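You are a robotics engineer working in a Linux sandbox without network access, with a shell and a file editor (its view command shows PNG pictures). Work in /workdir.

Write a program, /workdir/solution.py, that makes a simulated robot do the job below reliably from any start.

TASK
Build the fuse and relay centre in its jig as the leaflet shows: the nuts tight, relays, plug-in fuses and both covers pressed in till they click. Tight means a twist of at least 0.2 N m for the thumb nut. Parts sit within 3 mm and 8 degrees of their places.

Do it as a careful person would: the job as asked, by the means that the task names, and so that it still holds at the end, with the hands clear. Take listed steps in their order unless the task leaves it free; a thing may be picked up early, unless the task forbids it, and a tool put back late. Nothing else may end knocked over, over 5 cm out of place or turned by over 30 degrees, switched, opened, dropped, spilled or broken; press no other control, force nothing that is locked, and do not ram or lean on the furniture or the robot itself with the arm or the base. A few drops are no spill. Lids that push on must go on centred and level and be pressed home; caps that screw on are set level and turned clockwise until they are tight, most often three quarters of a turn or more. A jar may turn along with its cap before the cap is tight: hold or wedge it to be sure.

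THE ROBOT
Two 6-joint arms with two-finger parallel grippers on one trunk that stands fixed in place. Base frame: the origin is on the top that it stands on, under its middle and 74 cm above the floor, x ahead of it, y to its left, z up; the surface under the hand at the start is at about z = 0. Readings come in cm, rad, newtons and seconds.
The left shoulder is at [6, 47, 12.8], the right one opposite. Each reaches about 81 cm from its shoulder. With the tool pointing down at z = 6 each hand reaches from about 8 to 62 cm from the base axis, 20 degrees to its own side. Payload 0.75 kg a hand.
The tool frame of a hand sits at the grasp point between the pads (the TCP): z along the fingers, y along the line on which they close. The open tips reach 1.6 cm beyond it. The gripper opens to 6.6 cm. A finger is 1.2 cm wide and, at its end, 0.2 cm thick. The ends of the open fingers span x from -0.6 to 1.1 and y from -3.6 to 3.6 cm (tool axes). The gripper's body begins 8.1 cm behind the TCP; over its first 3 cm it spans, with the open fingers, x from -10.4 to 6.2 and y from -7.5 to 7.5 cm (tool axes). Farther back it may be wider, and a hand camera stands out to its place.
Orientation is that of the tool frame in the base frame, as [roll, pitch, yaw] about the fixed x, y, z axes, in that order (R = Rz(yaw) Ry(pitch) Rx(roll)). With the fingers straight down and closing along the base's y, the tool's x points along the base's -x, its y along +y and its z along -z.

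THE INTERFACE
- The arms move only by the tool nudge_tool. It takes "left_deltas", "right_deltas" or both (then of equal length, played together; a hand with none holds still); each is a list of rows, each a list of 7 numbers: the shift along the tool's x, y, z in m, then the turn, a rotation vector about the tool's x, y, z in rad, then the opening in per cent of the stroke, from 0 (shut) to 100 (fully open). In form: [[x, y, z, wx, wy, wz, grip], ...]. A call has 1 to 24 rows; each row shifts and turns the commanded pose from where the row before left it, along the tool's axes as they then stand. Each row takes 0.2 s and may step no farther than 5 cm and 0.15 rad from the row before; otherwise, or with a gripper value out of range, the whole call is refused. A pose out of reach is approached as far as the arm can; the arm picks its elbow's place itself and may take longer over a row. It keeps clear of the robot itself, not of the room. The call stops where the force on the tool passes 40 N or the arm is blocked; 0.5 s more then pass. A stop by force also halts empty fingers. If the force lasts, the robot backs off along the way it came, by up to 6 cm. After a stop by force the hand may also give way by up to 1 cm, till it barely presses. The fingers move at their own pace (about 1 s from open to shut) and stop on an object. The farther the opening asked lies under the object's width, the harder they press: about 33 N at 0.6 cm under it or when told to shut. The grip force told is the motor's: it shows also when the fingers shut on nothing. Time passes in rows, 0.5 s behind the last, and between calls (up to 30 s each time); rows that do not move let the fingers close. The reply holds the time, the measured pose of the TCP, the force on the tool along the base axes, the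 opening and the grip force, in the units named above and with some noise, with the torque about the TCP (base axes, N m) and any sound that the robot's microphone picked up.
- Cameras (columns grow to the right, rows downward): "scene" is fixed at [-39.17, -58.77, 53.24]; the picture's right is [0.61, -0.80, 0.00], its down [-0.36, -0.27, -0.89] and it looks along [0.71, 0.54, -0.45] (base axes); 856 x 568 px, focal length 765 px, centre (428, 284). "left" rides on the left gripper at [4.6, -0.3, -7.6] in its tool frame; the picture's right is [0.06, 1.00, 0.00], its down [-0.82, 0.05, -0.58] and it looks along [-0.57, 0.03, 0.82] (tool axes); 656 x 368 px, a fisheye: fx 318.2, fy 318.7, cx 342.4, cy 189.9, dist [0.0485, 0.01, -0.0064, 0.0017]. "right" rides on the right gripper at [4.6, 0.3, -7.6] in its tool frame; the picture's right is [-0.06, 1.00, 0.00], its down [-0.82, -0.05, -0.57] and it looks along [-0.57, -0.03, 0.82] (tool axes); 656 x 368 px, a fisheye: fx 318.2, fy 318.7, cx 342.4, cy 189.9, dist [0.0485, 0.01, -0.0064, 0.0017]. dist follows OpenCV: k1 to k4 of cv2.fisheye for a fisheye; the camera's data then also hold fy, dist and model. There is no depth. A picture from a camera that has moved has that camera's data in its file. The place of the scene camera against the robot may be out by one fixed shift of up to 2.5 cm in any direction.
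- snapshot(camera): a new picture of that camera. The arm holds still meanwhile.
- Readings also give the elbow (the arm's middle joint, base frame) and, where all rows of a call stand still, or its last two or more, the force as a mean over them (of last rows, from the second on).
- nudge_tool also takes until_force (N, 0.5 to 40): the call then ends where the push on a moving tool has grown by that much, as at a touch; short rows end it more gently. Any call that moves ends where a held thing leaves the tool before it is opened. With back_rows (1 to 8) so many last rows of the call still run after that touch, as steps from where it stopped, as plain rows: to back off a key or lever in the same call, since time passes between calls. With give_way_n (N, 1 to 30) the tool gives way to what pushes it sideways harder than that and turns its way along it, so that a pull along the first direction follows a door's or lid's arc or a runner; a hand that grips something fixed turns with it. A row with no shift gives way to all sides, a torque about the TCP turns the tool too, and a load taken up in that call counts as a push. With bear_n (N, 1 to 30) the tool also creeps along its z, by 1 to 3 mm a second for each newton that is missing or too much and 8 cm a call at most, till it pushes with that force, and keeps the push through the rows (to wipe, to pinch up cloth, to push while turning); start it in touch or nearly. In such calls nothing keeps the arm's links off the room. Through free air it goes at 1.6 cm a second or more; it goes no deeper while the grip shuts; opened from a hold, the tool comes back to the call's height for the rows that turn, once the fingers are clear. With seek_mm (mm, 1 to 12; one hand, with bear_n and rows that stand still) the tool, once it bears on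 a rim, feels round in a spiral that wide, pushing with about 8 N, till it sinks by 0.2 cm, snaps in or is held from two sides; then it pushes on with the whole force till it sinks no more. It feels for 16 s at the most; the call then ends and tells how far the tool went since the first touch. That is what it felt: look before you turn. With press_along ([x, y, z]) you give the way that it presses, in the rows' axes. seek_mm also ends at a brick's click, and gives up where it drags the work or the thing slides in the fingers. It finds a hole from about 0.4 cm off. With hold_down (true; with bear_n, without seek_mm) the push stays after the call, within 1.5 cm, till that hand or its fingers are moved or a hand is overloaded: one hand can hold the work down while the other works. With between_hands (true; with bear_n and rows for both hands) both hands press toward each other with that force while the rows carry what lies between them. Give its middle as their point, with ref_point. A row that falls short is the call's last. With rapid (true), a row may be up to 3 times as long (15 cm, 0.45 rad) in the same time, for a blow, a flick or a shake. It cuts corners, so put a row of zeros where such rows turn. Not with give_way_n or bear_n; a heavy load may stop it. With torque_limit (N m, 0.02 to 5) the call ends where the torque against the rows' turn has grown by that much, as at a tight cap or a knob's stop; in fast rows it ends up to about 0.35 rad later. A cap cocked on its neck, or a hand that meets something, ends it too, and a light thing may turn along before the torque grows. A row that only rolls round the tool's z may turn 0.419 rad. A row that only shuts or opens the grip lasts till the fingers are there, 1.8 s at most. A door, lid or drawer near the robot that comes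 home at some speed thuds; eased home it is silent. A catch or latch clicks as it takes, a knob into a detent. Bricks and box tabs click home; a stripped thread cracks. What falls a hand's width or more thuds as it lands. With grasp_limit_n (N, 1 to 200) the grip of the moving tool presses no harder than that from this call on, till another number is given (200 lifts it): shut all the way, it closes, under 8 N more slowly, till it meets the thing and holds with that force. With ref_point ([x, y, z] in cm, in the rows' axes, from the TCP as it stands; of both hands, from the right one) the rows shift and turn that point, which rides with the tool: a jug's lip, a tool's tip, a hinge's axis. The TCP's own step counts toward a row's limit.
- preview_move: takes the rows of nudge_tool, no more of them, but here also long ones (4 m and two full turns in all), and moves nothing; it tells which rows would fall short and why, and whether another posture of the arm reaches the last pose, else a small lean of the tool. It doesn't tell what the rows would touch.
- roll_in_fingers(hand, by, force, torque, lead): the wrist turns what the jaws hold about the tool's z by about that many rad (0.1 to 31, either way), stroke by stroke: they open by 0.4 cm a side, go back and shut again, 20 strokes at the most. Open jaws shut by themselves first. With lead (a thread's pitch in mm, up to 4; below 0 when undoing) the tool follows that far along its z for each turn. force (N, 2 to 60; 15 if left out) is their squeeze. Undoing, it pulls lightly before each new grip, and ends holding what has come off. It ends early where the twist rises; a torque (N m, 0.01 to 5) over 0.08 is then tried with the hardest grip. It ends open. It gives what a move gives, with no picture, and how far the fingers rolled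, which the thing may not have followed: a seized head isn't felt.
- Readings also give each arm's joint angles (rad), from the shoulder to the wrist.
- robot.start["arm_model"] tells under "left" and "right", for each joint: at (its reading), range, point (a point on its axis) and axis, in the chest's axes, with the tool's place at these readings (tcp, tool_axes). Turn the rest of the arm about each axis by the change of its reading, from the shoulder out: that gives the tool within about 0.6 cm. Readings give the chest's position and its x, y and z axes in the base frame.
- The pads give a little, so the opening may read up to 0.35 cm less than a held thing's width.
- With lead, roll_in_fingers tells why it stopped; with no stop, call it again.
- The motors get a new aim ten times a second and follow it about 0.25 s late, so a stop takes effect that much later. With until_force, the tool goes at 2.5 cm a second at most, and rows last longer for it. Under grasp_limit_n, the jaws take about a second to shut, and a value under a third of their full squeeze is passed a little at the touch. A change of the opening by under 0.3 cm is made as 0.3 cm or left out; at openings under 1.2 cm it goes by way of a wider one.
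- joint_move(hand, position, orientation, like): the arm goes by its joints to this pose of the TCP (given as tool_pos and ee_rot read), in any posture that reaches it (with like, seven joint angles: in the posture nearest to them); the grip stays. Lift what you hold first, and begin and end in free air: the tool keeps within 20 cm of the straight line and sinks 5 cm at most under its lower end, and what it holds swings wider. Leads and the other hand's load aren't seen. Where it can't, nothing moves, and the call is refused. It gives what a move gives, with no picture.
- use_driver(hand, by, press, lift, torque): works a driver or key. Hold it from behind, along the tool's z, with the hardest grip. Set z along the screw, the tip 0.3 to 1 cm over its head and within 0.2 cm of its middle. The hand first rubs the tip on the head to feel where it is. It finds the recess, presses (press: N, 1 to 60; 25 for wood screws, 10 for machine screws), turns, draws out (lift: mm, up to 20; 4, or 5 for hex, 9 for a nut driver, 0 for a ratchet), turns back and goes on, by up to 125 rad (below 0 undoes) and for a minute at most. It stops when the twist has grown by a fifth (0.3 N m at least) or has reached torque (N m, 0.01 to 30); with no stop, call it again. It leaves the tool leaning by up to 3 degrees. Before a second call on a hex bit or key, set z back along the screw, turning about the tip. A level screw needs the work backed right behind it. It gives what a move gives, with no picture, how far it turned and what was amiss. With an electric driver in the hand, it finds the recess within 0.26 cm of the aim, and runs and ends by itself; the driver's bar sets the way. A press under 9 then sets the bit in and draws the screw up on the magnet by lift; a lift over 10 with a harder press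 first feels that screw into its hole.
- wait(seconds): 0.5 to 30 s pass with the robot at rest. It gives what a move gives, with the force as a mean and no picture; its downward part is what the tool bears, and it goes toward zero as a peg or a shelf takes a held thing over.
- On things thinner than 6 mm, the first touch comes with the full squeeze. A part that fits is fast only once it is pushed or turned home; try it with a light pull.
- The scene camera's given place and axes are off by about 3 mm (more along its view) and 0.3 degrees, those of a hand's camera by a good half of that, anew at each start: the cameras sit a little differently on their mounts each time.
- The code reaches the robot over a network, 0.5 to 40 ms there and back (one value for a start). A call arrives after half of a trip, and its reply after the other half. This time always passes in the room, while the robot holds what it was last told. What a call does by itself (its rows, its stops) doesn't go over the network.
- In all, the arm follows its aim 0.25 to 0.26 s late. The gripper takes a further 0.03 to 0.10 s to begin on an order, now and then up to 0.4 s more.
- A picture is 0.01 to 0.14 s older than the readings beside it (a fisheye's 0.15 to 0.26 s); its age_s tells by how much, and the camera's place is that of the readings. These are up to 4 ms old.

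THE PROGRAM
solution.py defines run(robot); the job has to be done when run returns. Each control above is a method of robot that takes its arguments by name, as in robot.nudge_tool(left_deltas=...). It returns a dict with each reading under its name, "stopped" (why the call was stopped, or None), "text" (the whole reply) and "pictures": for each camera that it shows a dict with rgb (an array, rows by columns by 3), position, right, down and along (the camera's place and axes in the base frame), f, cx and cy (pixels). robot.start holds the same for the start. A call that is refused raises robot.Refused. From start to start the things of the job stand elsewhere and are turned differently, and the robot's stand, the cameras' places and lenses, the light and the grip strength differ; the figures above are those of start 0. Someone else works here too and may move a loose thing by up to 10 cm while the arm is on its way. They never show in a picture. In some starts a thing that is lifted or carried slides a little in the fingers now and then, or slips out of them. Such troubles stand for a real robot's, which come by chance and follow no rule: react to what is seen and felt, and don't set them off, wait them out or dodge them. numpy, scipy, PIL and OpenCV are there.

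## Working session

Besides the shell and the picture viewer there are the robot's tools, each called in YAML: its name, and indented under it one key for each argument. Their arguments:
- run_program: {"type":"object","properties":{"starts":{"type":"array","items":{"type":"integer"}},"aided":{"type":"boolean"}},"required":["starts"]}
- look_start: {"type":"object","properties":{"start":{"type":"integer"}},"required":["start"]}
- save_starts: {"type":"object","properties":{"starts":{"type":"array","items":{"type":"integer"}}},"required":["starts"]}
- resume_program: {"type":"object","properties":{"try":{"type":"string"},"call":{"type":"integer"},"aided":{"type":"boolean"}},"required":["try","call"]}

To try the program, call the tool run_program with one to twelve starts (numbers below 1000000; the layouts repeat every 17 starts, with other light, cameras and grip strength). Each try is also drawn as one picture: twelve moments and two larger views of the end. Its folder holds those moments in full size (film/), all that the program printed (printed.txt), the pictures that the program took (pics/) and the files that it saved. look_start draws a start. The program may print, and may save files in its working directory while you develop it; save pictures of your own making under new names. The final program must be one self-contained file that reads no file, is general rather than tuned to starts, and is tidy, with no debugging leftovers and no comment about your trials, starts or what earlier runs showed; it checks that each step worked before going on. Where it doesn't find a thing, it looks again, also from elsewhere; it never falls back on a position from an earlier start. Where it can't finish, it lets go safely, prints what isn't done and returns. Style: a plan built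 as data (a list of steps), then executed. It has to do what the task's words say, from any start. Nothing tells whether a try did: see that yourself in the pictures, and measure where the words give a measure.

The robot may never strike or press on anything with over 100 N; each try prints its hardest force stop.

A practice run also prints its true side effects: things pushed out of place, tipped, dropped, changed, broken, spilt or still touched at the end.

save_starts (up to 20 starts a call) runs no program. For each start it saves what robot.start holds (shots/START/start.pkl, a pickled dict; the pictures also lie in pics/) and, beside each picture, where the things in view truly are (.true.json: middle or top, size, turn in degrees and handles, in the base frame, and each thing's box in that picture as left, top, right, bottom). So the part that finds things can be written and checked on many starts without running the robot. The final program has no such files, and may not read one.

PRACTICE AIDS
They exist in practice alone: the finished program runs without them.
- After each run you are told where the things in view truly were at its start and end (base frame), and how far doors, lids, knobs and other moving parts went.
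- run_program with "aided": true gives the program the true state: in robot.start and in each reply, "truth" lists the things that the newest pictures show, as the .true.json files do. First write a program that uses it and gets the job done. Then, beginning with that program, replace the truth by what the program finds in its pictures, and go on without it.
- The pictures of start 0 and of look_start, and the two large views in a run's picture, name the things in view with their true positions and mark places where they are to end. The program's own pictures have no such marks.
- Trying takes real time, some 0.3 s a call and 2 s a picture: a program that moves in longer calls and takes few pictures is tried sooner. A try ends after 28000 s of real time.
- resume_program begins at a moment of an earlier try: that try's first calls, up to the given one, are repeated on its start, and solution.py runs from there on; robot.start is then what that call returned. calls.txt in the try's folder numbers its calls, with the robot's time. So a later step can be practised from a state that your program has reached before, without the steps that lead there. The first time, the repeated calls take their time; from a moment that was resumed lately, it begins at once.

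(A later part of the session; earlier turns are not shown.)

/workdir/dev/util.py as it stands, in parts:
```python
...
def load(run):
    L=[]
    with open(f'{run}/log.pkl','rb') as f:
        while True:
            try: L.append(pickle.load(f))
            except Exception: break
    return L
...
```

```bash
cd /workdir; cat src/30_shapes.py
```

```text
# ---------------------------------------------------------------- shapes

# How each paint shows at an outline: the mix of red, green and blue that is higher inside than outside.
PROBES = {
    "red": (1.0, -0.5, -0.5), "orange": (1.0, -0.1, -0.9), "copper": (1.3, -0.3, -1.0),
    "yellow": (0.5, 0.5, -1.0), "green": (-0.8, 1.2, -0.4), "blue": (-1.0, -0.1, 1.1),
    "purple": (0.4, -1.3, 0.9), "dark": (-0.5, -0.5, -0.5), "bright": (0.5, 0.5, 0.5),
    "tint": (-4.0, 1.7, 2.3), "plain": (0.0, 0.0, 0.0),
}


class Solid:
    """A convex prism over an outline that runs counterclockwise; its top may have another, parallel outline."""

    def __init__(self, outline, bottom, top, paint="plain", weight=1.0, top_outline=None):
        self.sides = len(outline)
        self.corners = np.vstack([np.c_[outline, np.full(self.sides, bottom)],
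                                  np.c_[outline if top_outline is None else top_outline, np.full(self.sides, top)]])
        self.paint, self.weight = paint, weight

    def moved(self, pose):
        other = copy.copy(self)
        other.corners = apply(pose, self.corners)
        return other

    def planes(self):
        """Outward normals and distances of the side faces, then of the bottom and the top."""
        low, high = self.corners[:self.sides], self.corners[self.sides:]
        normals = unit(np.cross(np.roll(low, -1, 0) - low, high - low))
        axis = unit(np.cross(low[1] - low[0], low[2] - low[1]))
        normals = np.vstack([normals, -axis, axis])
        return normals, np.sum(normals * np.vstack([low, low[0], high[0]]), 1)

    def edges(self):
        """Each edge's ends, the normals of its two faces, and whether it only shows as an outline."""
        normals, n = self.planes()[0], self.sides
        for i in range(n):
            j = (i + 1) % n
            yield self.corners[i], self.corners[j], normals[i], normals[n], False
            yield self.corners[n + i], self.corners[n + j], normals[i], normals[n + 1], False
            yield self.corners[j], self.corners[n + j], normals[i], normals[j], normals[i] @ normals[j] > 0.8


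def span(extent):
    """A range; a single number is a size about zero."""
    return (-extent / 2, extent / 2) if np.isscalar(extent) else sorted(extent)


def rectangle(x, y):
    (x0, x1), (y0, y1) = span(x), span(y)
    return np.array([(x0, y0), (x1, y0), (x1, y1), (x0, y1)], float)


def block(x, y, z, paint="plain", weight=1.0):
    return Solid(rectangle(x, y), *span(z), paint, weight)


def circle(x, y, radius, count=20):
    turns = np.arange(count) * 2 * math.pi / count
    return np.c_[x + radius * np.cos(turns), y + radius * np.sin(turns)]


def disc(x, y, radius, z, paint="plain", weight=1.0, top_radius=None):
    return Solid(circle(x, y, radius), *z, paint, weight, circle(x, y, top_radius or radius))


def surface_points(solids, step):
    """Points along the edges of solids, about step apart."""
    corners = np.vstack([solid.corners for solid in solids if solid.sides <= 6] + [np.zeros((0, 3))])
    points = np.vstack([np.linspace(a, b, int(norm(b - a) / step) + 2) for solid in solids for a, b, *_ in solid.edges()])
    points = points[np.unique(np.round(points / (0.6 * step)), axis=0, return_index=True)[1]]
    return np.unique(np.round(np.vstack([corners, points]), 3), axis=0)


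class Bodies:
    """Several solids, for asking what they hide and how far points are from them."""

    def __init__(self, solids=()):
        planes = [solid.planes() for solid in solids]
        self.normals = np.vstack([p[0] for p in planes] + [np.zeros((0, 3))])
        self.offsets = np.concatenate([p[1] for p in planes] + [np.zeros(0)])
        self.firsts = np.cumsum([0] + [len(p[1]) for p in planes])[:-1]

    def moved(self, pose, grow=0.0):
        other = copy.copy(self)
        other.normals = self.normals @ pose[:3, :3].T
        other.offsets = self.offsets + other.normals @ pose[:3, 3] + grow
        return other

    def distance(self, points):
        if not len(self.firsts):
            return np.full(len(points), 99.0)
        return np.maximum.reduceat(points @ self.normals.T - self.offsets, self.firsts, axis=1).min(1)

    def hide(self, points, eye):
        if not len(self.firsts) or not len(points):
            return np.zeros(len(points), bool)
        start = points @ self.normals.T - self.offsets + 0.015
        fall = start - (self.normals @ eye - self.offsets + 0.015)
        crossing = start / np.where(np.abs(fall) < 1e-9, 1e-9, fall)
        enter = np.maximum.reduceat(np.where(fall >= 0, crossing, 0.0), self.firsts, axis=1)
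        leave = np.minimum.reduceat(np.where(fall < 0, crossing, 1.0), self.firsts, axis=1)
        return (np.maximum(enter, 0.0) < leave).any(1)


class Shape:
    """A rigid thing as the cameras see it: solids, marks drawn on their faces, and printed labels.

    A mark is (outline, height, paint, facing); the paint tells how its inside differs from the face.
    A label is (x, y, z, half height, half width).
    """

    def __init__(self, solids, marks=(), labels=(), step=0.3):
        self.solids = list(solids)
        self.opaque = self.solids[0].paint != "tint"
        self.bodies = Bodies(self.solids)
        self.labels = np.array(labels, float).reshape(-1, 5)
        self.holes = [outline.mean(0) for outline, _, paint, _ in marks if paint == "dark" and len(outline) == 4]
        self.corners = np.vstack([solid.corners for solid in self.solids])
        self.low, self.high = self.corners.min(0), self.corners.max(0)
        self.radius = float(np.linalg.norm(self.corners, axis=1).max())
        rows = []
        for solid in self.solids:
            if solid.weight > 0:
                rows += [(*edge, solid.corners.mean(0), solid.paint, solid.weight) for edge in solid.edges()]
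        for outline, height, paint, facing in marks:
            ring = np.c_[outline, np.full(len(outline), height)]
            for a, b in zip(ring, np.roll(ring, -1, 0)):
                rows.append((a, b, facing * UP, -facing * UP, None, ring.mean(0), paint, 1.0))
        counts = [max(1, round(norm(row[1] - row[0]) / step)) for row in rows]
        shares = np.concatenate([(np.arange(n) + 0.5) / n for n in counts] + [np.zeros(0)])[:, None]

        def column(values):
            return np.repeat(np.array(values), counts, axis=0)

        if rows:
            starts, ends = column([row[0] for row in rows]), column([row[1] for row in rows])
            self.points = starts + (ends - starts) * shares
            self.tangents = unit(ends - starts)
            self.faces = column([row[2:4] for row in rows])
            self.is_mark = column([row[4] is None for row in rows])
            self.is_smooth = column([bool(row[4]) for row in rows])
            self.middles = column([row[5] for row in rows])
            self.probes = column([PROBES[row[6]] for row in rows])
            lengths = column([min(1.0, norm(row[1] - row[0]) / step) for row in rows])
            self.weights = column([row[7] for row in rows]) * lengths

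    def against_dark(self):
        """The shape as it shows in front of something dark, where its own dark outlines may be lighter or darker."""
        other = copy.copy(self)
        other.probes = self.probes * np.any(self.probes != PROBES["dark"], axis=1, keepdims=True)
        return other

    def seen_from(self, eye):
        """The edge points that show from a place in the shape's own frame, and which of them are outlines."""
        facing = np.einsum("nij,nj->ni", self.faces, unit(eye - self.points))
        outline = facing[:, 0] * facing[:, 1] < 0
        shown = np.where(self.is_mark, facing[:, 0] > 0.15, outline | ((facing.min(1) > 0.12) & ~self.is_smooth))
        index = np.flatnonzero(shown)
        index = index[~self.bodies.hide(self.points[index], eye)]
        return index, outline[index]


class Thing:
    """A shape at a place."""

    def __init__(self, shape, pose):
        self.shape, self.pose = shape, pose

    @property
    def bodies(self):
        return self.shape.bodies.moved(self.pose)

    def near(self, point, distance):
        local = apply(inv(self.pose), point)
        return norm(local - np.clip(local, self.shape.low, self.shape.high)) < distance


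def clearance(things, points, margins=0.0, most=3.0):
    """How much farther than their margins the points are from the things."""
    margins = np.broadcast_to(margins, len(points))
    low, high = points.min(0), points.max(0)
    for thing in things:
        middle = thing.pose[:3, 3]
        if norm(middle - np.clip(middle, low, high)) < thing.shape.radius + most + margins.max():
            local = (points - middle) @ thing.pose[:3, :3]
            near = np.maximum(thing.shape.low - local, local - thing.shape.high).max(1) < most + margins
            if near.any():
                most = min(most, float(np.min(thing.shape.bodies.distance(local[near]) - margins[near])))
    return most


# ---------------------------------------------------------------- fitting shapes to pictures

def trace_edges(view, shape, pose, reach, hiders=()):
    """Looks across each visible edge for the picture's own edge.

    Gives the points, the directions looked in, how many pixels off each edge was found, its weight
    by the model and how clear it is (0 to 1).
    """
    eye = view.pose[:3, 3]
    index, outline = shape.seen_from(apply(inv(pose), eye))
    points = apply(pose, shape.points[index])
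    pixels = view.project(points)
    keep = view.shows(pixels)
    for bodies in hiders:
        keep[keep] = ~bodies.hide(points[keep], eye)
    index, outline, points, pixels = index[keep], outline[keep], points[keep], pixels[keep]
    along = view.project(points + 0.05 * shape.tangents[index] @ pose[:3, :3].T) - pixels
    foreshortening = np.linalg.norm(along, axis=1) / 0.05 * np.linalg.norm(points - eye, axis=1) / view.focal[0]
    along = unit(along)
    across = np.c_[-along[:, 1], along[:, 0]]
    inward = view.project(points + 0.02 * (apply(pose, shape.middles[index]) - points)) - pixels
    across *= np.where(np.sum(across * inward, 1) > 0, 1.0, -1.0)[:, None]
    steps = np.arange(-reach - 1.5, reach + 1.6, 0.5)
    grid = (pixels[:, None, None] + steps[None, :, None, None] * across[:, None, None]
            + np.array([-1.5, 0.0, 1.5])[None, None, :, None] * along[:, None, None])
    profile = sample(view.image, grid).mean(2)
    slope = ndimage.gaussian_filter1d(profile, 1.5, axis=1, order=1, mode="nearest")[:, 2:-2] * 2
    level = ndimage.uniform_filter1d(profile.mean(2), 7, axis=1, mode="nearest")[:, 2:-2]
    steps = steps[2:-2]
    probes = shape.probes[index] * outline[:, None]
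    response = np.where(probes.any(1)[:, None], np.einsum("nsc,nc->ns", slope, probes), np.linalg.norm(slope, axis=2))
    peaks = (response[:, 1:-1] >= response[:, :-2]) & (response[:, 1:-1] > response[:, 2:])
    strength = np.clip(response / (0.07 * level + 2.5), 0, None)[:, 1:-1]
    clarity = strength ** 2 / (1 + strength ** 2) * peaks
    best = np.argmax(clarity * np.exp(-0.5 * (steps[1:-1] / reach) ** 2), axis=1)
    rows = np.arange(len(best))
    before, top, after = (response[rows, best + k] for k in range(3))
    offsets = steps[best + 1] + 0.25 * np.clip((before - after) / np.minimum(before - 2 * top + after, -1e-6), -1, 1)
    weights = shape.weights[index] * np.where(outline, 1.0, 0.4) * np.minimum(foreshortening, 1.0)
    return points, across, offsets, weights, clarity[rows, best]


def trace_labels(view, shape, pose, hiders=()):
    """The same for white labels on a darker face, by their centres of brightness."""
    points, across, offsets = [], [], []
    for x, y, z, half_x, half_y in shape.labels:
        middle = np.array([x, y, z])
        window = level_grid((-half_x - 0.18, half_x + 0.181), (-half_y - 0.18, half_y + 0.181), 0.0, 0.06).reshape(-1, 3)
        window -= window.mean(0)
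        probe = apply(pose, middle + window[::7])
        if unit(view.pose[:3, 3] - probe[0]) @ pose[:3, 2] < 0.3:
            continue
        if not view.shows(view.project(probe)).all() or any(b.hide(probe, view.pose[:3, 3]).any() for b in hiders):
            continue
        found = middle.copy()
        for _ in range(3):
            values = sample(view.grey, view.project(apply(pose, found + window)))
            low, high = np.percentile(values, (15, 97))
            ink = np.clip(values - low - 0.25 * (high - low), 0, None) + 1e-6
            found = found + ink @ window / ink.sum()
        spread = np.sqrt(ink @ window[:, :2] ** 2 / ink.sum()) / (half_x, half_y)
        if high > 1.3 * low and norm(found - middle) < 0.4 and np.all((spread > 0.45) & (spread < 0.78)):
            points += [apply(pose, middle)] * 2
            across += [(1.0, 0.0), (0.0, 1.0)]
            offsets += list(view.project(apply(pose, found)) - view.project(points[-1]))
    count = len(offsets)
    return np.reshape(points, (-1, 3)), np.reshape(across, (-1, 2)), np.array(offsets), np.full(count, 6.0), np.ones(count)


class Fit:
    """A fitted pose; score is the share of the visible edges found in place, seen is how much was visible."""

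    def __init__(self, pose, score, seen, information):
        self.pose, self.score, self.seen, self.information = pose, score, seen, information


def fit_shape(views, shape, pose, frame, spread, reaches=(6, 4, 2.5, 2), hiders=(), start=None):
    """Moves a shape onto its edges in the pictures. It may leave pose by about spread along and about frame's axes."""
    stiffness = np.diag(1 / np.square(spread))
    back = inv(frame)
    current = pose if start is None else start
    score, seen, information = 0.0, 0.0, stiffness
    for reach in reaches:
        jacobians, found = [], []
        for view in views:
            traces = [trace_edges(view, shape, current, reach, hiders), trace_labels(view, shape, current, hiders)]
            points, across, *rest = (np.concatenate(part) for part in zip(*traces))
            pixels = view.project(points)
            slopes = np.stack([np.sum((view.project(points + 0.01 * axis) - pixels) * across, 1) / 0.01
                               for axis in frame[:3, :3].T], 1)
            jacobians.append(np.hstack([slopes, np.cross(apply(back, points), slopes)]))
            found.append(rest)
        jacobian = np.vstack(jacobians)
        offsets, weights, clarity = (np.concatenate(part) for part in zip(*found))
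        if len(offsets) < 6:
            return Fit(current, 0.0, 0.0, stiffness)
        gone = to_twist(back @ current @ inv(pose) @ frame)
        step = np.zeros(6)
        for width in np.linspace(reach, max(0.7, reach / 4), 5):
            trust = weights * clarity / (1 + ((offsets - jacobian @ step) / width) ** 2) ** 2 / max(1.0, reach / 2) ** 2
            information = jacobian.T @ (jacobian * trust[:, None])
            step = np.linalg.solve(information + stiffness, jacobian.T @ (trust * offsets) - stiffness @ gone)
        current = frame @ from_twist(step) @ back @ current
        seen = float(weights.sum())
        score = float(weights @ (clarity * np.exp(-0.5 * (offsets - jacobian @ step) ** 2)) / (seen + 1e-6))
    return Fit(current, score, seen, information)
```

```bash
cd /workdir; cat src/60_calib.py src/62_find.py src/63_spot.py src/65_recognise.py
```

```text
# ---------------------------------------------------------------- calibrating the arms on the fuse box

def find_fingers(arm, views):
    """Corrects the camera's place on the hand by where the open fingers show in it."""
    fingers = Shape(finger_solids(views[0].opening), step=0.2)
    views = [view.unmasked() for view in views]
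    for view in views:
        view.pose = arm.read_mount
    spread = [0.4, 0.4, 0.4, 0.002, 0.002, 0.002]
    starts = [shift(x, y, z) for x in (-0.25, 0.25) for y in (-0.3, 0.0, 0.3) for z in (-0.3, 0.3)]
    rough = max((fit_shape(views[:2], fingers, np.eye(4), np.eye(4), spread, (10, 5, 3), start=start)
                 for start in starts), key=lambda fit: fit.score)
    fit = fit_shape(views, fingers, np.eye(4), np.eye(4), spread, (4, 2.5, 2), start=rough.pose)
    if fit.score > 0.5:
        arm.mount = arm.finger_mount = inv(fit.pose) @ arm.read_mount
    return fit


def relief(grey, known):
    """What is lighter or darker than its surroundings, where the picture is known."""
    def blur(image, width):
        return cv2.GaussianBlur(image * known, (0, 0), width) / (cv2.GaussianBlur(known, (0, 0), width) + 1e-3)

    level = np.log(grey + 8).astype(np.float32)
    return np.clip(blur(level, 1.0) - blur(level, 5.0), -0.6, 0.6) * known


def box_sketch(yaw, step):
    """The box's top in shades of grey, as a level picture would show it."""
    x, y, _ = np.moveaxis(apply(rot_z(-yaw), level_grid((-12, 12), (-17, 17), 0.0, step)), -1, 0)
    x = np.abs(x)
    grey = np.where((x < 5.3) & (np.abs(y) < 13.9), 60.0, 110.0)
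    grey[(x < 5.2) & (np.abs(y - 3.05) < 0.38)] = 20
    for column, (length, width) in zip(POCKET_COLUMNS, POCKET_SIZES):
        grey[(np.abs(x - ROW) < length / 2) & (np.abs(y - column) < width / 2)] = 22
        grey[(x < 0.8) & (np.abs(y - column) < 0.5)] = 115
    for column in STUD_COLUMNS:
        grey[np.hypot(x - ROW, y - column) < 0.95] = 130
    grey[(np.abs(x - ROW) < 0.35) & (np.abs(y - 8.7) < 1.15)] = 115
    return relief(grey, np.ones(grey.shape, np.float32)) * ((x < 6.0) & (np.abs(y) < 14.5)).astype(np.float32)


def fit_box(view, guess, loose=False, hiders=()):
    frame = guess @ shift(z=DECK)
    if loose:
        return fit_shape([view], BOX, guess, frame, [1.5, 1.5, 1.5, 0.08, 0.08, 0.08], (12, 8, 5, 3, 2, 2), hiders)
    return fit_shape([view], BOX, guess, frame, [0.3, 0.3, 0.3, 0.01, 0.01, 0.01], (6, 3, 2, 2), hiders)


def search_box(view):
    """Looks for the box all over a picture."""
    step, matches = 0.2, []
    sketches = [(yaw, box_sketch(yaw, step)) for yaw in np.arange(-32, 33, 4) * DEG]
    for height in (DECK - 1.5, DECK, DECK + 1.5):
        grid = level_grid((8, 56), (-36, 36), height, step)
        pixels = view.project(grid)
        picture = relief(sample(view.grey, pixels), view.shows(pixels).astype(np.float32))
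        for yaw, sketch in sketches:
            _, match, _, (column, row) = cv2.minMaxLoc(cv2.matchTemplate(picture, sketch, cv2.TM_CCORR))
            matches.append((match, shift(*(grid[row, column] + (12, 17, -DECK))) @ rot_z(yaw)))
    matches.sort(key=lambda match: -match[0])
    return max((fit_box(view, pose, loose=True) for _, pose in matches[:4]), key=lambda fit: fit.score)


def calibrate(sightings, box):
    """Finds the box's pose and each arm's errors from sightings: (arm, joint readings, the box in the camera).

    An arm's errors are its six joint offsets, the shift of its camera and how far its shoulder has sunk.
    """
    arms = list({arm.hand: arm for arm, _, _ in sightings}.values())
    usual = np.array([0.0] * 9 + [0.3])
    spread = np.array([0.025, 0.015, 0.02, 0.05, 0.04, 0.05, 0.06, 0.06, 0.06, 0.15])

    def unpack(values):
        return shift(*values[:2]) @ rot_z(values[2]), values[3:].reshape(-1, 10)

    def errors(values):
        pose, own = unpack(values)
        rows = [((own - usual) / spread).ravel()]
        for arm, q, seen in sightings:
            mine = own[arms.index(arm)]
            expected = raised(arm.read_kin.forward(q + mine[:6]), -mine[9])
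            tool = pose @ inv(shift(*mine[6:9]) @ arm.finger_mount @ seen)
            rows.append(to_twist(inv(expected) @ tool) / [0.06, 0.06, 0.06, 0.004, 0.004, 0.003])
        return np.concatenate(rows)

    first = np.concatenate([box[:2, 3], [heading(box[:, 0])]] + [usual] * len(arms))
    result = optimize.least_squares(errors, first, loss="soft_l1", f_scale=2.0, x_scale="jac", max_nfev=30)
    box, own = unpack(result.x)
    for arm, mine in zip(arms, own):
        arm.offsets, arm.mount = mine[:6], shift(*mine[6:9]) @ arm.finger_mount
        arm.kin.shoulder = arm.read_kin.shoulder - mine[9] * UP
    return box, float(np.median(np.abs(result.fun[own.size:])))
# ---------------------------------------------------------------- finding things on the table

TABLE = (-3.0, 72.0), (-58.0, 58.0)


def level_slopes(views, grid, paint):
    """Where a paint rises sharply on a level grid, along x and y, as most pictures have it."""
    total, count = np.zeros(grid.shape[:2] + (2,), np.float32), np.zeros(grid.shape[:2], np.float32)
    for view in views:
        pixels = view.project(grid)
        known = cv2.erode(view.shows(pixels).astype(np.float32), np.ones((5, 5))) * (view.steepness(grid) > 0.4)
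        amount = cv2.GaussianBlur(np.log(sample(view.image, pixels) + 8) @ np.float32(PROBES[paint]), (0, 0), 0.8)
        slope = np.stack(np.gradient(amount), -1)
        total += slope * (known / (np.linalg.norm(slope, axis=-1) + 0.06))[..., None]
        count += known
    total /= count[..., None] + 1.0
    return total - cv2.GaussianBlur(total, (0, 0), 3.0)


def search_outlines(views, solids, yaws, region, things):
    """The likeliest poses on the table for a thing, by the level, centred rectangles on top of its solids."""
    step, fields = 0.3, []
    for solid in solids:
        corner = solid.corners.max(0)
        grid = level_grid(*region, corner[2], step)
        fields.append((level_slopes(views, grid, solid.paint), corner[:2]))
    floor = (grid * (1, 1, 0) + 0.2 * UP)[::3, ::3]
    taken = np.min([thing.bodies.distance(floor.reshape(-1, 3)) for thing in things], axis=0).reshape(floor.shape[:2]) < 0.7
    free = 1 - cv2.resize(np.float32(taken), grid.shape[1::-1])
    matches = []
    for yaw in yaws:
        match = np.zeros(grid.shape[:2], np.float32)
        for slopes, half in fields:
            reach = int(norm(half) / step) + 3
            around = apply(rot_z(-yaw), level_grid((-reach, reach + 1), (-reach, reach + 1), 0.0, 1.0) * step)
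            inside = np.clip(np.min(half - np.abs(around[..., :2]), -1) / (1.5 * step), -1, 1)
            for k, kernel in enumerate(np.gradient(inside / half.sum())):
                match += cv2.filter2D(slopes[..., k] * free, -1, np.float32(kernel), borderType=cv2.BORDER_CONSTANT)
        place = np.unravel_index(np.argmax(match * free), match.shape)
        matches.append((match[place] * step / 8, shift(*grid[place][:2]) @ rot_z(yaw)))
    return sorted(matches, key=lambda match: -match[0])


def find_standing(views, shape, solids, things, yaws):
    """The best fit of a large thing that stands level on the table."""
    floor = shift(z=-shape.low[2])
    fits = []
    for _, pose in search_outlines(views, [solid.moved(floor) for solid in solids], np.array(yaws) * DEG, TABLE, things)[:2]:
        near = [view for view in views if view.steepness(pose[:3, 3]) > 0.45]
        hiders = [thing.bodies for thing in things if thing.shape.opaque]
        for turn in (0.0, math.pi) if len(shape.solids) + shape.is_mark.sum() > 2 else (0.0,):
            start = pose @ rot_z(turn) @ floor
            fits.append(fit_shape(near, shape, start, start, (0.5, 0.5, 0.02, 0.002, 0.002, 0.05), (6, 3, 2), hiders))
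    return max(fits, key=lambda fit: fit.score)
# Each paint's colour, as the logarithms of red over green and of green over blue.
HUES = {"red": (1.55, 0.1), "yellow": (0.2, 1.75), "orange": (0.76, 1.2), "copper": (0.67, 0.63),
        "green": (-1.12, 0.8), "blue": (-0.8, -0.73), "purple": (0.6, -0.95)}
# Each grey paint: the logarithm of its brightness against the table's, how far that may be off,
# how much lighter it is than a ring round it, and that ring's radius.
GREYS = {"dark": (-1.6, 0.9, -0.7, 2.5), "plain": (0.05, 0.5, 0.15, 1.7), "bright": (0.4, 0.5, 0.4, 1.7)}
LEVELS = (0.6, 1.4, 2.2, 3.1, 4.2, 5.2)


@functools.lru_cache(40)
def table_brightness(view):
    pixels = view.project(level_grid(*TABLE, 0.0, 2.0).reshape(-1, 3))
    return float(np.percentile(np.append(sample(view.grey, pixels[view.shows(pixels)]), 120.0), 60))


def tones(view, pixels):
    """At each pixel, the logarithms of red over green, of green over blue and of its brightness over the table's."""
    red, green, blue = np.moveaxis(np.log(sample(view.image, pixels) + 8), -1, 0)
    return red - green, green - blue, (red + green + blue) / 3 - math.log(table_brightness(view) + 8)


def likeness(paint, first, second, level):
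    """How much such tones look like a colour (0 to 1); for the grey paints, how bright they are."""
    if paint in GREYS:
        return level + np.maximum(np.abs(first), np.abs(second)) * (1.0 if paint == "dark" else -1.5)
    a, b = (part / math.hypot(*HUES[paint]) ** 2 for part in HUES[paint])
    along, across = a * first + b * second, b * first - a * second
    return np.clip(4 * along - 1.6, 0, 1) * np.clip(1.8 - 9 * np.abs(across), 0, 1) * np.clip(5 - 3 * along, 0, 1)


def stand_out(paint, middle, ring):
    """How well a spot stands out in a paint, from the likeness in its middle and on a ring round it."""
    if paint in HUES:
        return middle
    level, leeway, contrast, _ = GREYS[paint]
    lighter = np.clip((middle - np.array(list(ring))) / contrast, -1, 1).mean(0)
    return np.clip(lighter, 0, 1) ** 2 * np.clip(2 - 2 * np.abs(middle - level) / leeway, 0, 1)


def ring_for(paint):
    return circle(0, 0, GREYS[paint][3] if paint in GREYS else 1.7, 12)


def agreement(views, paint, place, things):
    """How well a spot stands out in those pictures in which nothing hides it."""
    points = place + np.c_[np.vstack([circle(0, 0, 0.55, 6), ring_for(paint)]), np.zeros(18)]
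    hiders = [thing.bodies for thing in things if thing.shape.opaque and thing.near(place, 25)]
    merits = []
    for view in views:
        pixels = view.project(points)
        if view.steepness(place) > 0.5 and view.shows(pixels[:6]).all():
            if not any(bodies.hide(points[:6], view.pose[:3, 3]).any() for bodies in hiders):
                values = likeness(paint, *tones(view, pixels))
                merits.append(stand_out(paint, values[:6].mean(), values[6:]))
    return float(sum(merits) / (len(merits) + 0.5))


def spots(views, kinds, things, region=TABLE):
    """Places where the pictures agree on something small in a kind's paint: (how well, kind, place), the best first."""
    step = 0.4
    grids = np.stack([level_grid(*region, level, step) for level in LEVELS])
    room = np.stack([cv2.resize(np.min([[thing.bodies.distance(row) for row in grid[::2, ::2]] for thing in things], axis=0),
                                grid.shape[1::-1]) for grid in grids])
    total, count = np.zeros((len(kinds),) + room.shape, np.float32), np.zeros(room.shape, np.float32)
    for view in views:
        for level, grid in enumerate(grids):
            pixels = view.project(grid)
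            weight, seen = view.shows(pixels) & (view.steepness(grid) > 0.5), tones(view, pixels)
            count[level] += weight
            for kind, own in zip(kinds, total):
                values = likeness(kind.paint, *seen)
                ring = (np.roll(values, offset, (0, 1)) for offset in np.round(ring_for(kind.paint) / step).astype(int))
                own[level] += weight * stand_out(kind.paint, cv2.GaussianBlur(values, (0, 0), 0.5 / step), ring)
    found = []
    for kind, own in zip(kinds, total):
        merit = ndimage.gaussian_filter(own / (count + 0.7), 0.5) * (room > 0.27 * np.min(kind.shape.high - kind.shape.low))
        peaks = (merit == ndimage.maximum_filter(merit, 7)) & (merit > 0.1)
        for place in grids[peaks][np.argsort(-merit[peaks])[:8]]:
            found.append((agreement(views, kind.paint, place, things), kind, place))
    return sorted(found, key=lambda spot: -spot[0])
# ---------------------------------------------------------------- telling how a part lies

LEVEL, LEANING = (0.5, 0.5, 0.4, 0.01, 0.01, 0.2), (0.4, 0.4, 0.4, 0.2, 0.2, 0.2)


def reaches_for(views, point, lengths):
    """Lengths at a point, as numbers of pixels."""
    scale = np.mean([view.focal[0] / norm(view.pose[:3, 3] - point) for view in views])
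    return [max(2.0, round(2 * length * scale) / 2) for length in lengths]


def refit(views, kind, pose, hiders, spread=LEANING, lengths=(0.35, 0.2, 0.12, 0.08)):
    core = apply(pose, kind.core)
    return fit_shape(views, kind.shape, pose, shift(*core), spread, reaches_for(views, core, lengths), hiders)


def turn_between(kind, a, b):
    """The angle between two poses of a part, but for the turns that leave it the same."""
    traces = [np.trace(a[:3, :3].T @ b[:3, :3] @ turn[:3, :3]) for turn in kind.turns]
    return math.acos(float(np.clip((max(traces) - 1) / 2, -1, 1)))


def leans(kind, pose):
    """How far a part leans from each of its ways to lie on a level top."""
    up = pose[2, :3] if len(kind.turns) <= 2 else np.array([math.hypot(*pose[2, :2]), 0.0, pose[2, 2]])
    return [min(angle_between(rest[2, :3] * sign, up) for sign in ((1, 1, 1), (-1, -1, 1))) for rest in kind.rests]


def oddness(kind, pose, things):
    """How far a part would have to reach into things, or to hover, to lie like this."""
    points = apply(pose, kind.points)
    if pose[2, 2] > 0.98 and any(norm(apply(inv(thing.pose), pose[:3, 3])[:2] - hole) < 0.6 for thing in things for hole in thing.shape.holes):
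        return 0.0
    beside, below = clearance(things, points), float(points[:, 2].min())
    odd = max(0.0, -min(beside, below) - 0.15) + max(0.0, min(beside, below) - 0.25)
    return odd + (min(0.5, max(0.0, beside - 0.35)) if min(leans(kind, pose)) > 8 * DEG else 0.0)


def aligned(views, kind, pose, hiders):
    """The pictures, each shifted by the little that makes it agree with the others about a part."""
    shifted = [copy.copy(view) for view in views]
    for view in shifted:
        fit = refit([view], kind, pose, hiders, (0.12, 0.12, 0.03, 0.002, 0.002, 0.01), (0.25, 0.12))
        view.pose = pose @ inv(fit.pose) @ view.pose
    return shifted


def recognise(pictures, kind, core, things):
    """The best fit of a kind of part about a place; its doubt is how well another way of lying fits, from 0 to 1."""
    things = [thing for thing in things if thing.near(core, 12)]
    hiders, views = [thing.bodies for thing in things if thing.shape.opaque], pictures

    def judged(fit):
        fit.worth = fit.seen * max(0.01, fit.score - 0.15) * math.exp(-0.5 * min(1.0, oddness(kind, fit.pose, things)))
        return fit

    def refined(poses, spread, count):
        rough = [judged(refit(views[:3], kind, pose, hiders, spread, (0.5, 0.25))) for pose in poses]
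        chosen = []
        for fit in sorted(rough, key=lambda fit: -fit.worth):
            if len(chosen) < count and not any(turn_between(kind, fit.pose, other) < 15 * DEG for other in chosen):
                chosen.append(fit.pose)
        return [judged(refit(views, kind, pose, hiders)) for pose in chosen]

    def variants(pose):
        middle = shift(*apply(pose, kind.core))
        tipped = [middle @ rot_z(yaw * DEG) @ rot_x(0.4) @ rot_z(-yaw * DEG) @ inv(middle) @ pose for yaw in range(0, 360, 60)]
        turned = [pose @ shift(*kind.core) @ turn @ shift(*-kind.core) for turn in QUARTER_TURNS]
        return tipped + turned + [pose @ shift(*offset) for offset in 0.8 * np.vstack([np.eye(3), -np.eye(3)])]

    seeds = [shift(*core) @ rot_z(yaw * DEG) @ rest @ shift(*-kind.core) for rest in kind.rests
             for yaw in np.arange(0, 360 / len(kind.turns) if abs(rest[2, 2]) > 0.99 else 360, 20)]
    fits = refined(seeds, LEVEL, 6)
    if max(fit.score for fit in fits) < 0.45:
        fits += refined([seed @ shift(*kind.core) @ tip @ shift(*-kind.core) for seed in seeds[:18]
                         for tip in (rot_y(0.45), rot_y(-0.45), rot_z(0.45), rot_z(-0.45))], LEANING, 5)
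    for _ in range(3):
        best = max(fits, key=lambda fit: fit.worth)
        views = aligned(pictures, kind, best.pose, hiders)
        best = judged(refit(views, kind, best.pose, hiders, lengths=(0.12, 0.08)))
        fits = [best] + refined(variants(best.pose), LEANING, 5)
        if max(fit.worth for fit in fits) <= 1.03 * best.worth:
            break
    best = max(fits, key=lambda fit: fit.worth)
    best.doubt = max([fit.worth / (best.worth + 1e-6) for fit in fits if turn_between(kind, fit.pose, best.pose) > 30 * DEG] + [0.0])
    return best
```

```bash
cd /workdir; ls exp; ls -t tmp | head -12; cat exp/probe*.py 2>/dev/null | head -60; for f in $(ls -t tmp/*.py | head -5 | grep -v e1.py); do echo "== $f"; cat $f | head -50; done
```

```text
collect1.py
collect2.py
collect3.py
collect4.py
common.py
dev.py
fix.py
prev.py
probe.py
rec.py
skill1.py
skill2.py
skill3.py
skill4.py
skill5.py
skill6.py
skip.py
sysid.py
sysid2.py
e1.py
pr3.py
m.png
ih2.py
ih.py
leaf.py
pr2.py
self.pkl
pr.py
a.py
sm
ps.log
def run(robot):
    import time
    bench=Bench(robot); unfold(bench); rng=np.random.default_rng(1); out=[]; t0=time.time()
    for hand,N in (('left',520),('right',120)):
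        arm=bench.arms[hand]; k=arm.read_kin; s=arm.side
        bench.travel(arm,tool_down((32,30*s,22),-0.5*s)); arm.aim_anew(); here=k.forward(arm.aim)
        for i in range(N):
            z,tilt,yaw=rng.uniform(1,15),rng.uniform(-55,55)*DEG,rng.uniform(-160,160)*DEG
            if i%5==4:
                az=rng.uniform(-30,100)*DEG*s; pts=[np.array([r*math.cos(az),r*math.sin(az),z]) for r in np.arange(26,4,-1.0)]
                a=heading(pts[12]-k.shoulder)
            else:
                a=rng.uniform(-110,40)*DEG*s; pts=[np.array([*(k.shoulder[:2]+r*np.array([math.cos(a),math.sin(a)])),z]) for r in np.arange(32,10,-1.0)]
            poses=[tool_down(p,a+yaw,tilt) for p in pts]
            poses=[tool_down((pts[0]+here[:3,3])/2*(1,1,0)+(4,0,20),(a-0.5*s)/2+yaw/2,tilt/2)]+poses
            rows=[]
            for A,B in zip([here]+poses,poses):
                t=to_twist(inv(A)@B); rows.append([*(t[:3]/100).tolist(),*t[3:].tolist(),50.0])
            try: rep=robot.preview_move(**{hand+'_deltas':rows})
            except robot.Refused as e: rep={'text':'refused '+str(e)}
            out.append((hand,np.array(poses),rep['text']))
            if i<2 and hand=='left': print(rep['text'][:700])
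            if i%40==0: pickle.dump(out,open('probe.pkl','wb'))
        bench.park(arm)
    pickle.dump(out,open('probe.pkl','wb')); print(time.time()-t0)
== tmp/pr3.py
import sys,re; sys.path.insert(0,'dev')
from util import *; from sol import *
S,K=pickle.load(open('tmp/self.pkl','rb'))
B=[(K[h],pose,q,h) for h,p,pose,q in S if p is False and q is not None]
P=np.array([shift(*-k.shoulder*(1,1,0))@pose for k,pose,q,h in B])
for op in (6.6,3.3):
  HP=hand_points(op)
  W=np.einsum('nij,pj->npi',P[:,:3,:3],HP)+P[:,None,:3,3]
  for H in (3,4.4,5.5,7):
    for sc in (1,.8):
      d=np.hypot(np.hypot(W[...,0],W[...,1]),sc*np.maximum(0,W[...,2]-H)).min(1); print(op,H,sc,np.percentile(d,[5,25,50,75,90,95,99]).round(1))
== tmp/ih2.py
import sys; sys.path.insert(0,'dev')
from rerun import *
ims=[]
def test(r,n0,n1,want):
    G,go=prepare(r); old=G['see_in_hand']
    def hook(arm,view,shape):
        before=arm.in_hand.copy(); out=old(arm,view,shape)
        if G['R'].n in want:
            im=gam(view.image[:,:,::-1],.45); im=cv2.resize(im,None,fx=4,fy=4,interpolation=cv2.INTER_CUBIC)
            for P,c in ((before,(0,255,0)),(arm.in_hand,(0,0,255))):
                px=(view.project(G['apply'](view.tool@P,shape.corners[:8]))+.5)*4
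                for p in px: cv2.circle(im,tuple(np.int32(p)),3,c,-1)
            c=np.int32(px.mean(0)); ims.append(im[max(0,c[1]-230):c[1]+230,c[0]-210:c[0]+210][::-1,::-1].copy())
        return out
    G['see_in_hand']=hook; go(n0,n1)
test('034_start1',949,1010,(994,998,1005))
mont(ims,'tmp/m.png',3,1,['']*3)
== tmp/ih.py
import sys; sys.path.insert(0,'dev')
from rerun import *
def test(r,n0,n1):
    G,go=prepare(r); globals().update({k:G[k] for k in 'shift rot_y inv apply fit_shape to_twist angle_between UP DEG'.split()}); old=G['see_in_hand']; S={}
    def hook(arm,view,shape):
        if S.get('hold') is not arm.hold: S.update(hold=arm.hold,first=arm.in_hand.copy())
        kind=arm.held.kind; pose=view.tool@S['first']; frame=view.tool@shift(*apply(S['first'],kind.core)); out=[]
        for sl in [np.eye(4),rot_y(-.25),rot_y(.25),shift(*frame[:3,:3].T@(0,0,-.5))]:
            f=fit_shape([view],shape,frame@sl@inv(frame)@pose,frame,(0.2,0.05,0.15,0.01,0.02,0.015),(10,6,4,3)); t=to_twist(inv(frame)@f.pose@inv(pose)@frame)
            out.append('(%.2f %.2f %3.0f s%.2f/%.0f)'%(t[0],t[2],t[4]/DEG,f.score,f.seen))
        print(r[4:],G['R'].n,kind.name[:8],*out); return old(arm,view,shape)
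    G['see_in_hand']=hook; go(n0,n1)
test('034_start5',942,1100); test('034_start1',949,1010); test('034_start1',1162,1360); test('034_start3',230,270)
== tmp/leaf.py
import sys; sys.path.insert(0,'dev')
from live import *
ims=[];labs=[]
for k in range(1,13):
    r=f'034_start{k}'; d='runs/'+r; sol.__dict__['_x']=0
    import live; live.rundir=lambda r:'/workdir/runs/'+r
    b=bench_at(r,130); Lf=[t for t in b.fixtures if t.shape is LEAFLET][0]
    u=np.linspace(0.42,0.02,130)[:,None]; w=np.linspace(4,-21,260)[None]
    G3=np.stack([-9.4+14.5*u+0*w,w+0*u,0.17+26*u+0*w],-1); W=apply(Lf.pose,G3); best=None
    for f in sorted(glob.glob(d+'/im/0[01]*.png')):
        n=int(os.path.basename(f)[:4])
        if n==0 or n>112: continue
        v=view(r,b,n); px=v.project(W); sh=v.shows(px).mean(); sc=sh**4*np.linalg.norm(px[0,0]-px[0,-1])*np.linalg.norm(px[0,0]-px[-1,0])
        if best is None or sc>best[0]: best=(sc,v,px)
    ims.append(np.uint8(sample(best[1].image,best[2]))[:,:,::-1].copy()); labs.append(str(k))
mont(ims,'tmp/m.png',4,1.25,labs)
```

```bash
cd /workdir; cat tmp/pr.py tmp/pr2.py; export OMP_NUM_THREADS=1 OPENBLAS_NUM_THREADS=1; python3 - <<'E'
import pickle,collections,re
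out=pickle.load(open('runs/035_start0/probe.pkl','rb'))
print(len(out))
for h,p,t in out[:4]: print(h,t[:900]); print('--')
c=collections.Counter()
for h,p,t in out:
    for l in t.splitlines(): c[re.sub(r'[-\d.]+','N',l)[:160]]+=1
for k,v in c.most_common(14): print(v,k)
E
```

```text
import sys,re; sys.path.insert(0,'dev')
from util import *; from sol import *
from collections import Counter
D=pickle.load(open('runs/035_start0/probe.pkl','rb')); st=load('runs/035_start0')[0][3] if os.path.exists('runs/035_start0/log.pkl') else pickle.load(open('shots/0/start.pkl','rb'))
K={h:Kinematics(st['arm_model'][h],np.array(st['chest position'])) for h in('left','right')}
C=Counter(); S=[]
for i,(h,P,t) in enumerate(D):
    m=re.search(r'\(row (\d+): ([^;]*); short by ([\d.]+) cm',t)
    C[m.group(2) if m else t[:40]]+=1
    if m and int(m.group(1))>2 and 'body' in m.group(2):
        r=int(m.group(1))-1; s=min(1,float(m.group(3))); pose=P[r].copy(); pose[:3,3]+= s*(P[r-1][:3,3]-P[r][:3,3])
        S.append((h,(i if i<520 else i-520)%5==4,pose,K[h].inverse(pose)))
    elif not m: S.append((h,None,P[-1],K[h].inverse(P[-1])))
print(C); pickle.dump((S,K),open('tmp/self.pkl','wb'))
for pole in (False,True,None):
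  rows=[]
  for h,p,pose,q in S:
    if p is not pole or q is None: continue
    k=K[h]; pts=apply(pose,hand_points(3.3)); T=Thing(POLE,np.eye(4)) if pole else Thing(ARM_BASE,shift(*k.shoulder[:2]))
    d=T.bodies.distance(pts); F=k.frames(q)
    rows.append((d.min(),(d-HAND_MARGINS).min(),*hand_points(3.3)[d.argmin()],pts[d.argmin(),2],*q))
  rows=np.array(rows); print(pole,len(rows),np.percentile(rows[:,0],[0,10,50,90,97,100])); print(rows[np.argsort(-rows[:,0])][:100:8].round(1))
import sys,re; sys.path.insert(0,'dev')
from util import *; from sol import *
from scipy.optimize import least_squares
S,K=pickle.load(open('tmp/self.pkl','rb'))
B=[(K[h],pose,q,h) for h,p,pose,q in S if p is False and q is not None]
P=np.array([shift(*-k.shoulder*(1,1,0))@pose for k,pose,q,h in B]); Q=np.array([b[2] for b in B]); left=np.array([b[3]=='left' for b in B])
def model(x,nh,nb,P):
    H=x[:4*nh].reshape(nh,4); Bs=x[4*nh:].reshape(nb,4)
    C=np.concatenate([H[:,:3],H[:,:3]*(1,-1,1)]); R=np.tile(H[:,3],2)
    w=np.einsum('nij,pj->npi',P[:,:3,:3],C)+P[:,None,:3,3]
    d=np.linalg.norm(w[:,:,None]-Bs[:,:3],axis=-1)-R[None,:,None]-Bs[:,3]
    return d.reshape(len(P),-1).min(1)
rng=np.random.default_rng(0)
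for nb in (1,2,3):
  best=None
  for t in range(14):
    x=np.r_[0,2,0,1.5, 0,3,-4,3, 0,5,-9,3, 0,0,-14,4,[0,0,4,10,-6,0,4,10,0,0,10,6][:4*nb]]+rng.normal(0,1,16+4*nb)
    r=least_squares(model,x,args=(4,nb,P),loss='soft_l1',f_scale=.2,max_nfev=60)
    if best is None or r.cost<best.cost: best=r
  print(nb,np.percentile(best.fun,[0,5,25,75,95,100]),'\n',best.x[:16].reshape(-1,4).round(1).tolist(),best.x[16:].reshape(-1,4).round(1).tolist(), np.percentile(best.fun[~left],[5,95]))
640
left left hand would fall short: row 19, 20, 21, 22, 23 (row 19: the arm would meet the robot's body; short by 0.7 cm and 0.0 rad; no clear posture reaches the last pose from here)
--
left left hand would fall short: row 17, 18, 19, 20, 21, 22, 23 (row 17: the arm would meet the robot's body; short by 0.7 cm and 0.0 rad; no clear posture reaches the last pose from here)
--
left left hand would fall short: row 19, 20, 21, 22, 23 (row 19: the arm would meet the robot's body; short by 0.9 cm and 0.0 rad; no clear posture reaches the last pose from here)
--
left left hand would fall short: row 16, 17, 18, 19, 20, 21, 22, 23 (row 16: the arm would meet the robot's body; short by 1.2 cm and 0.0 rad; no clear posture reaches the last pose from here)
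--
135 every row is in reach
66 left hand would fall short: row N, N, N, N (row N: the arm would meet the robot's body; short by N cm and N rad; no clear posture reaches the last pose from her
62 left hand would fall short: row N, N, N, N, N (row N: the arm would meet the robot's body; short by N cm and N rad; no clear posture reaches the last pose from 
58 left hand would fall short: row N, N, N, N, N, N (row N: the arm would meet the robot's body; short by N cm and N rad; no clear posture reaches the last pose fr
33 left hand would fall short: row N, N, N, N, N, N, N (row N: the arm would meet the robot's body; short by N cm and N rad; no clear posture reaches the last pose
31 left hand would fall short: row N, N, N (row N: the arm would meet the robot's body; short by N cm and N rad; no clear posture reaches the last pose from here)
21 left hand would fall short: row N, N, N, N, N, N, N, N (row N: the arm would meet the robot's body; short by N cm and N rad; no clear posture reaches the last p
18 left hand would fall short: row N, N (row N: the arm would meet the robot's body; short by N cm and N rad; no clear posture reaches the last pose from here; it 
17 left hand would fall short: row N, N (row N: the arm would meet the robot's body; short by N cm and N rad; no clear posture reaches the last pose from here)
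16 left hand would fall short: row N, N, N (row N: the arm would meet the robot's body; short by N cm and N rad; no clear posture reaches the last pose from here; 
16 left hand would fall short: row N (row N: the arm would meet the robot's body; short by N cm and N rad; no clear posture reaches the last pose from here; it doe
14 right hand would fall short: row N, N, N, N, N, N (row N: the arm would meet the robot's body; short by N cm and N rad; no clear posture reaches the last pose f
13 right hand would fall short: row N, N, N, N (row N: the arm would meet the robot's body; short by N cm and N rad; no clear posture reaches the last pose from he
12 left hand would fall short: row N, N, N, N, N, N, N, N, N, N (row N: the arm would meet the robot's body; short by N cm and N rad; no clear posture reaches the 
```

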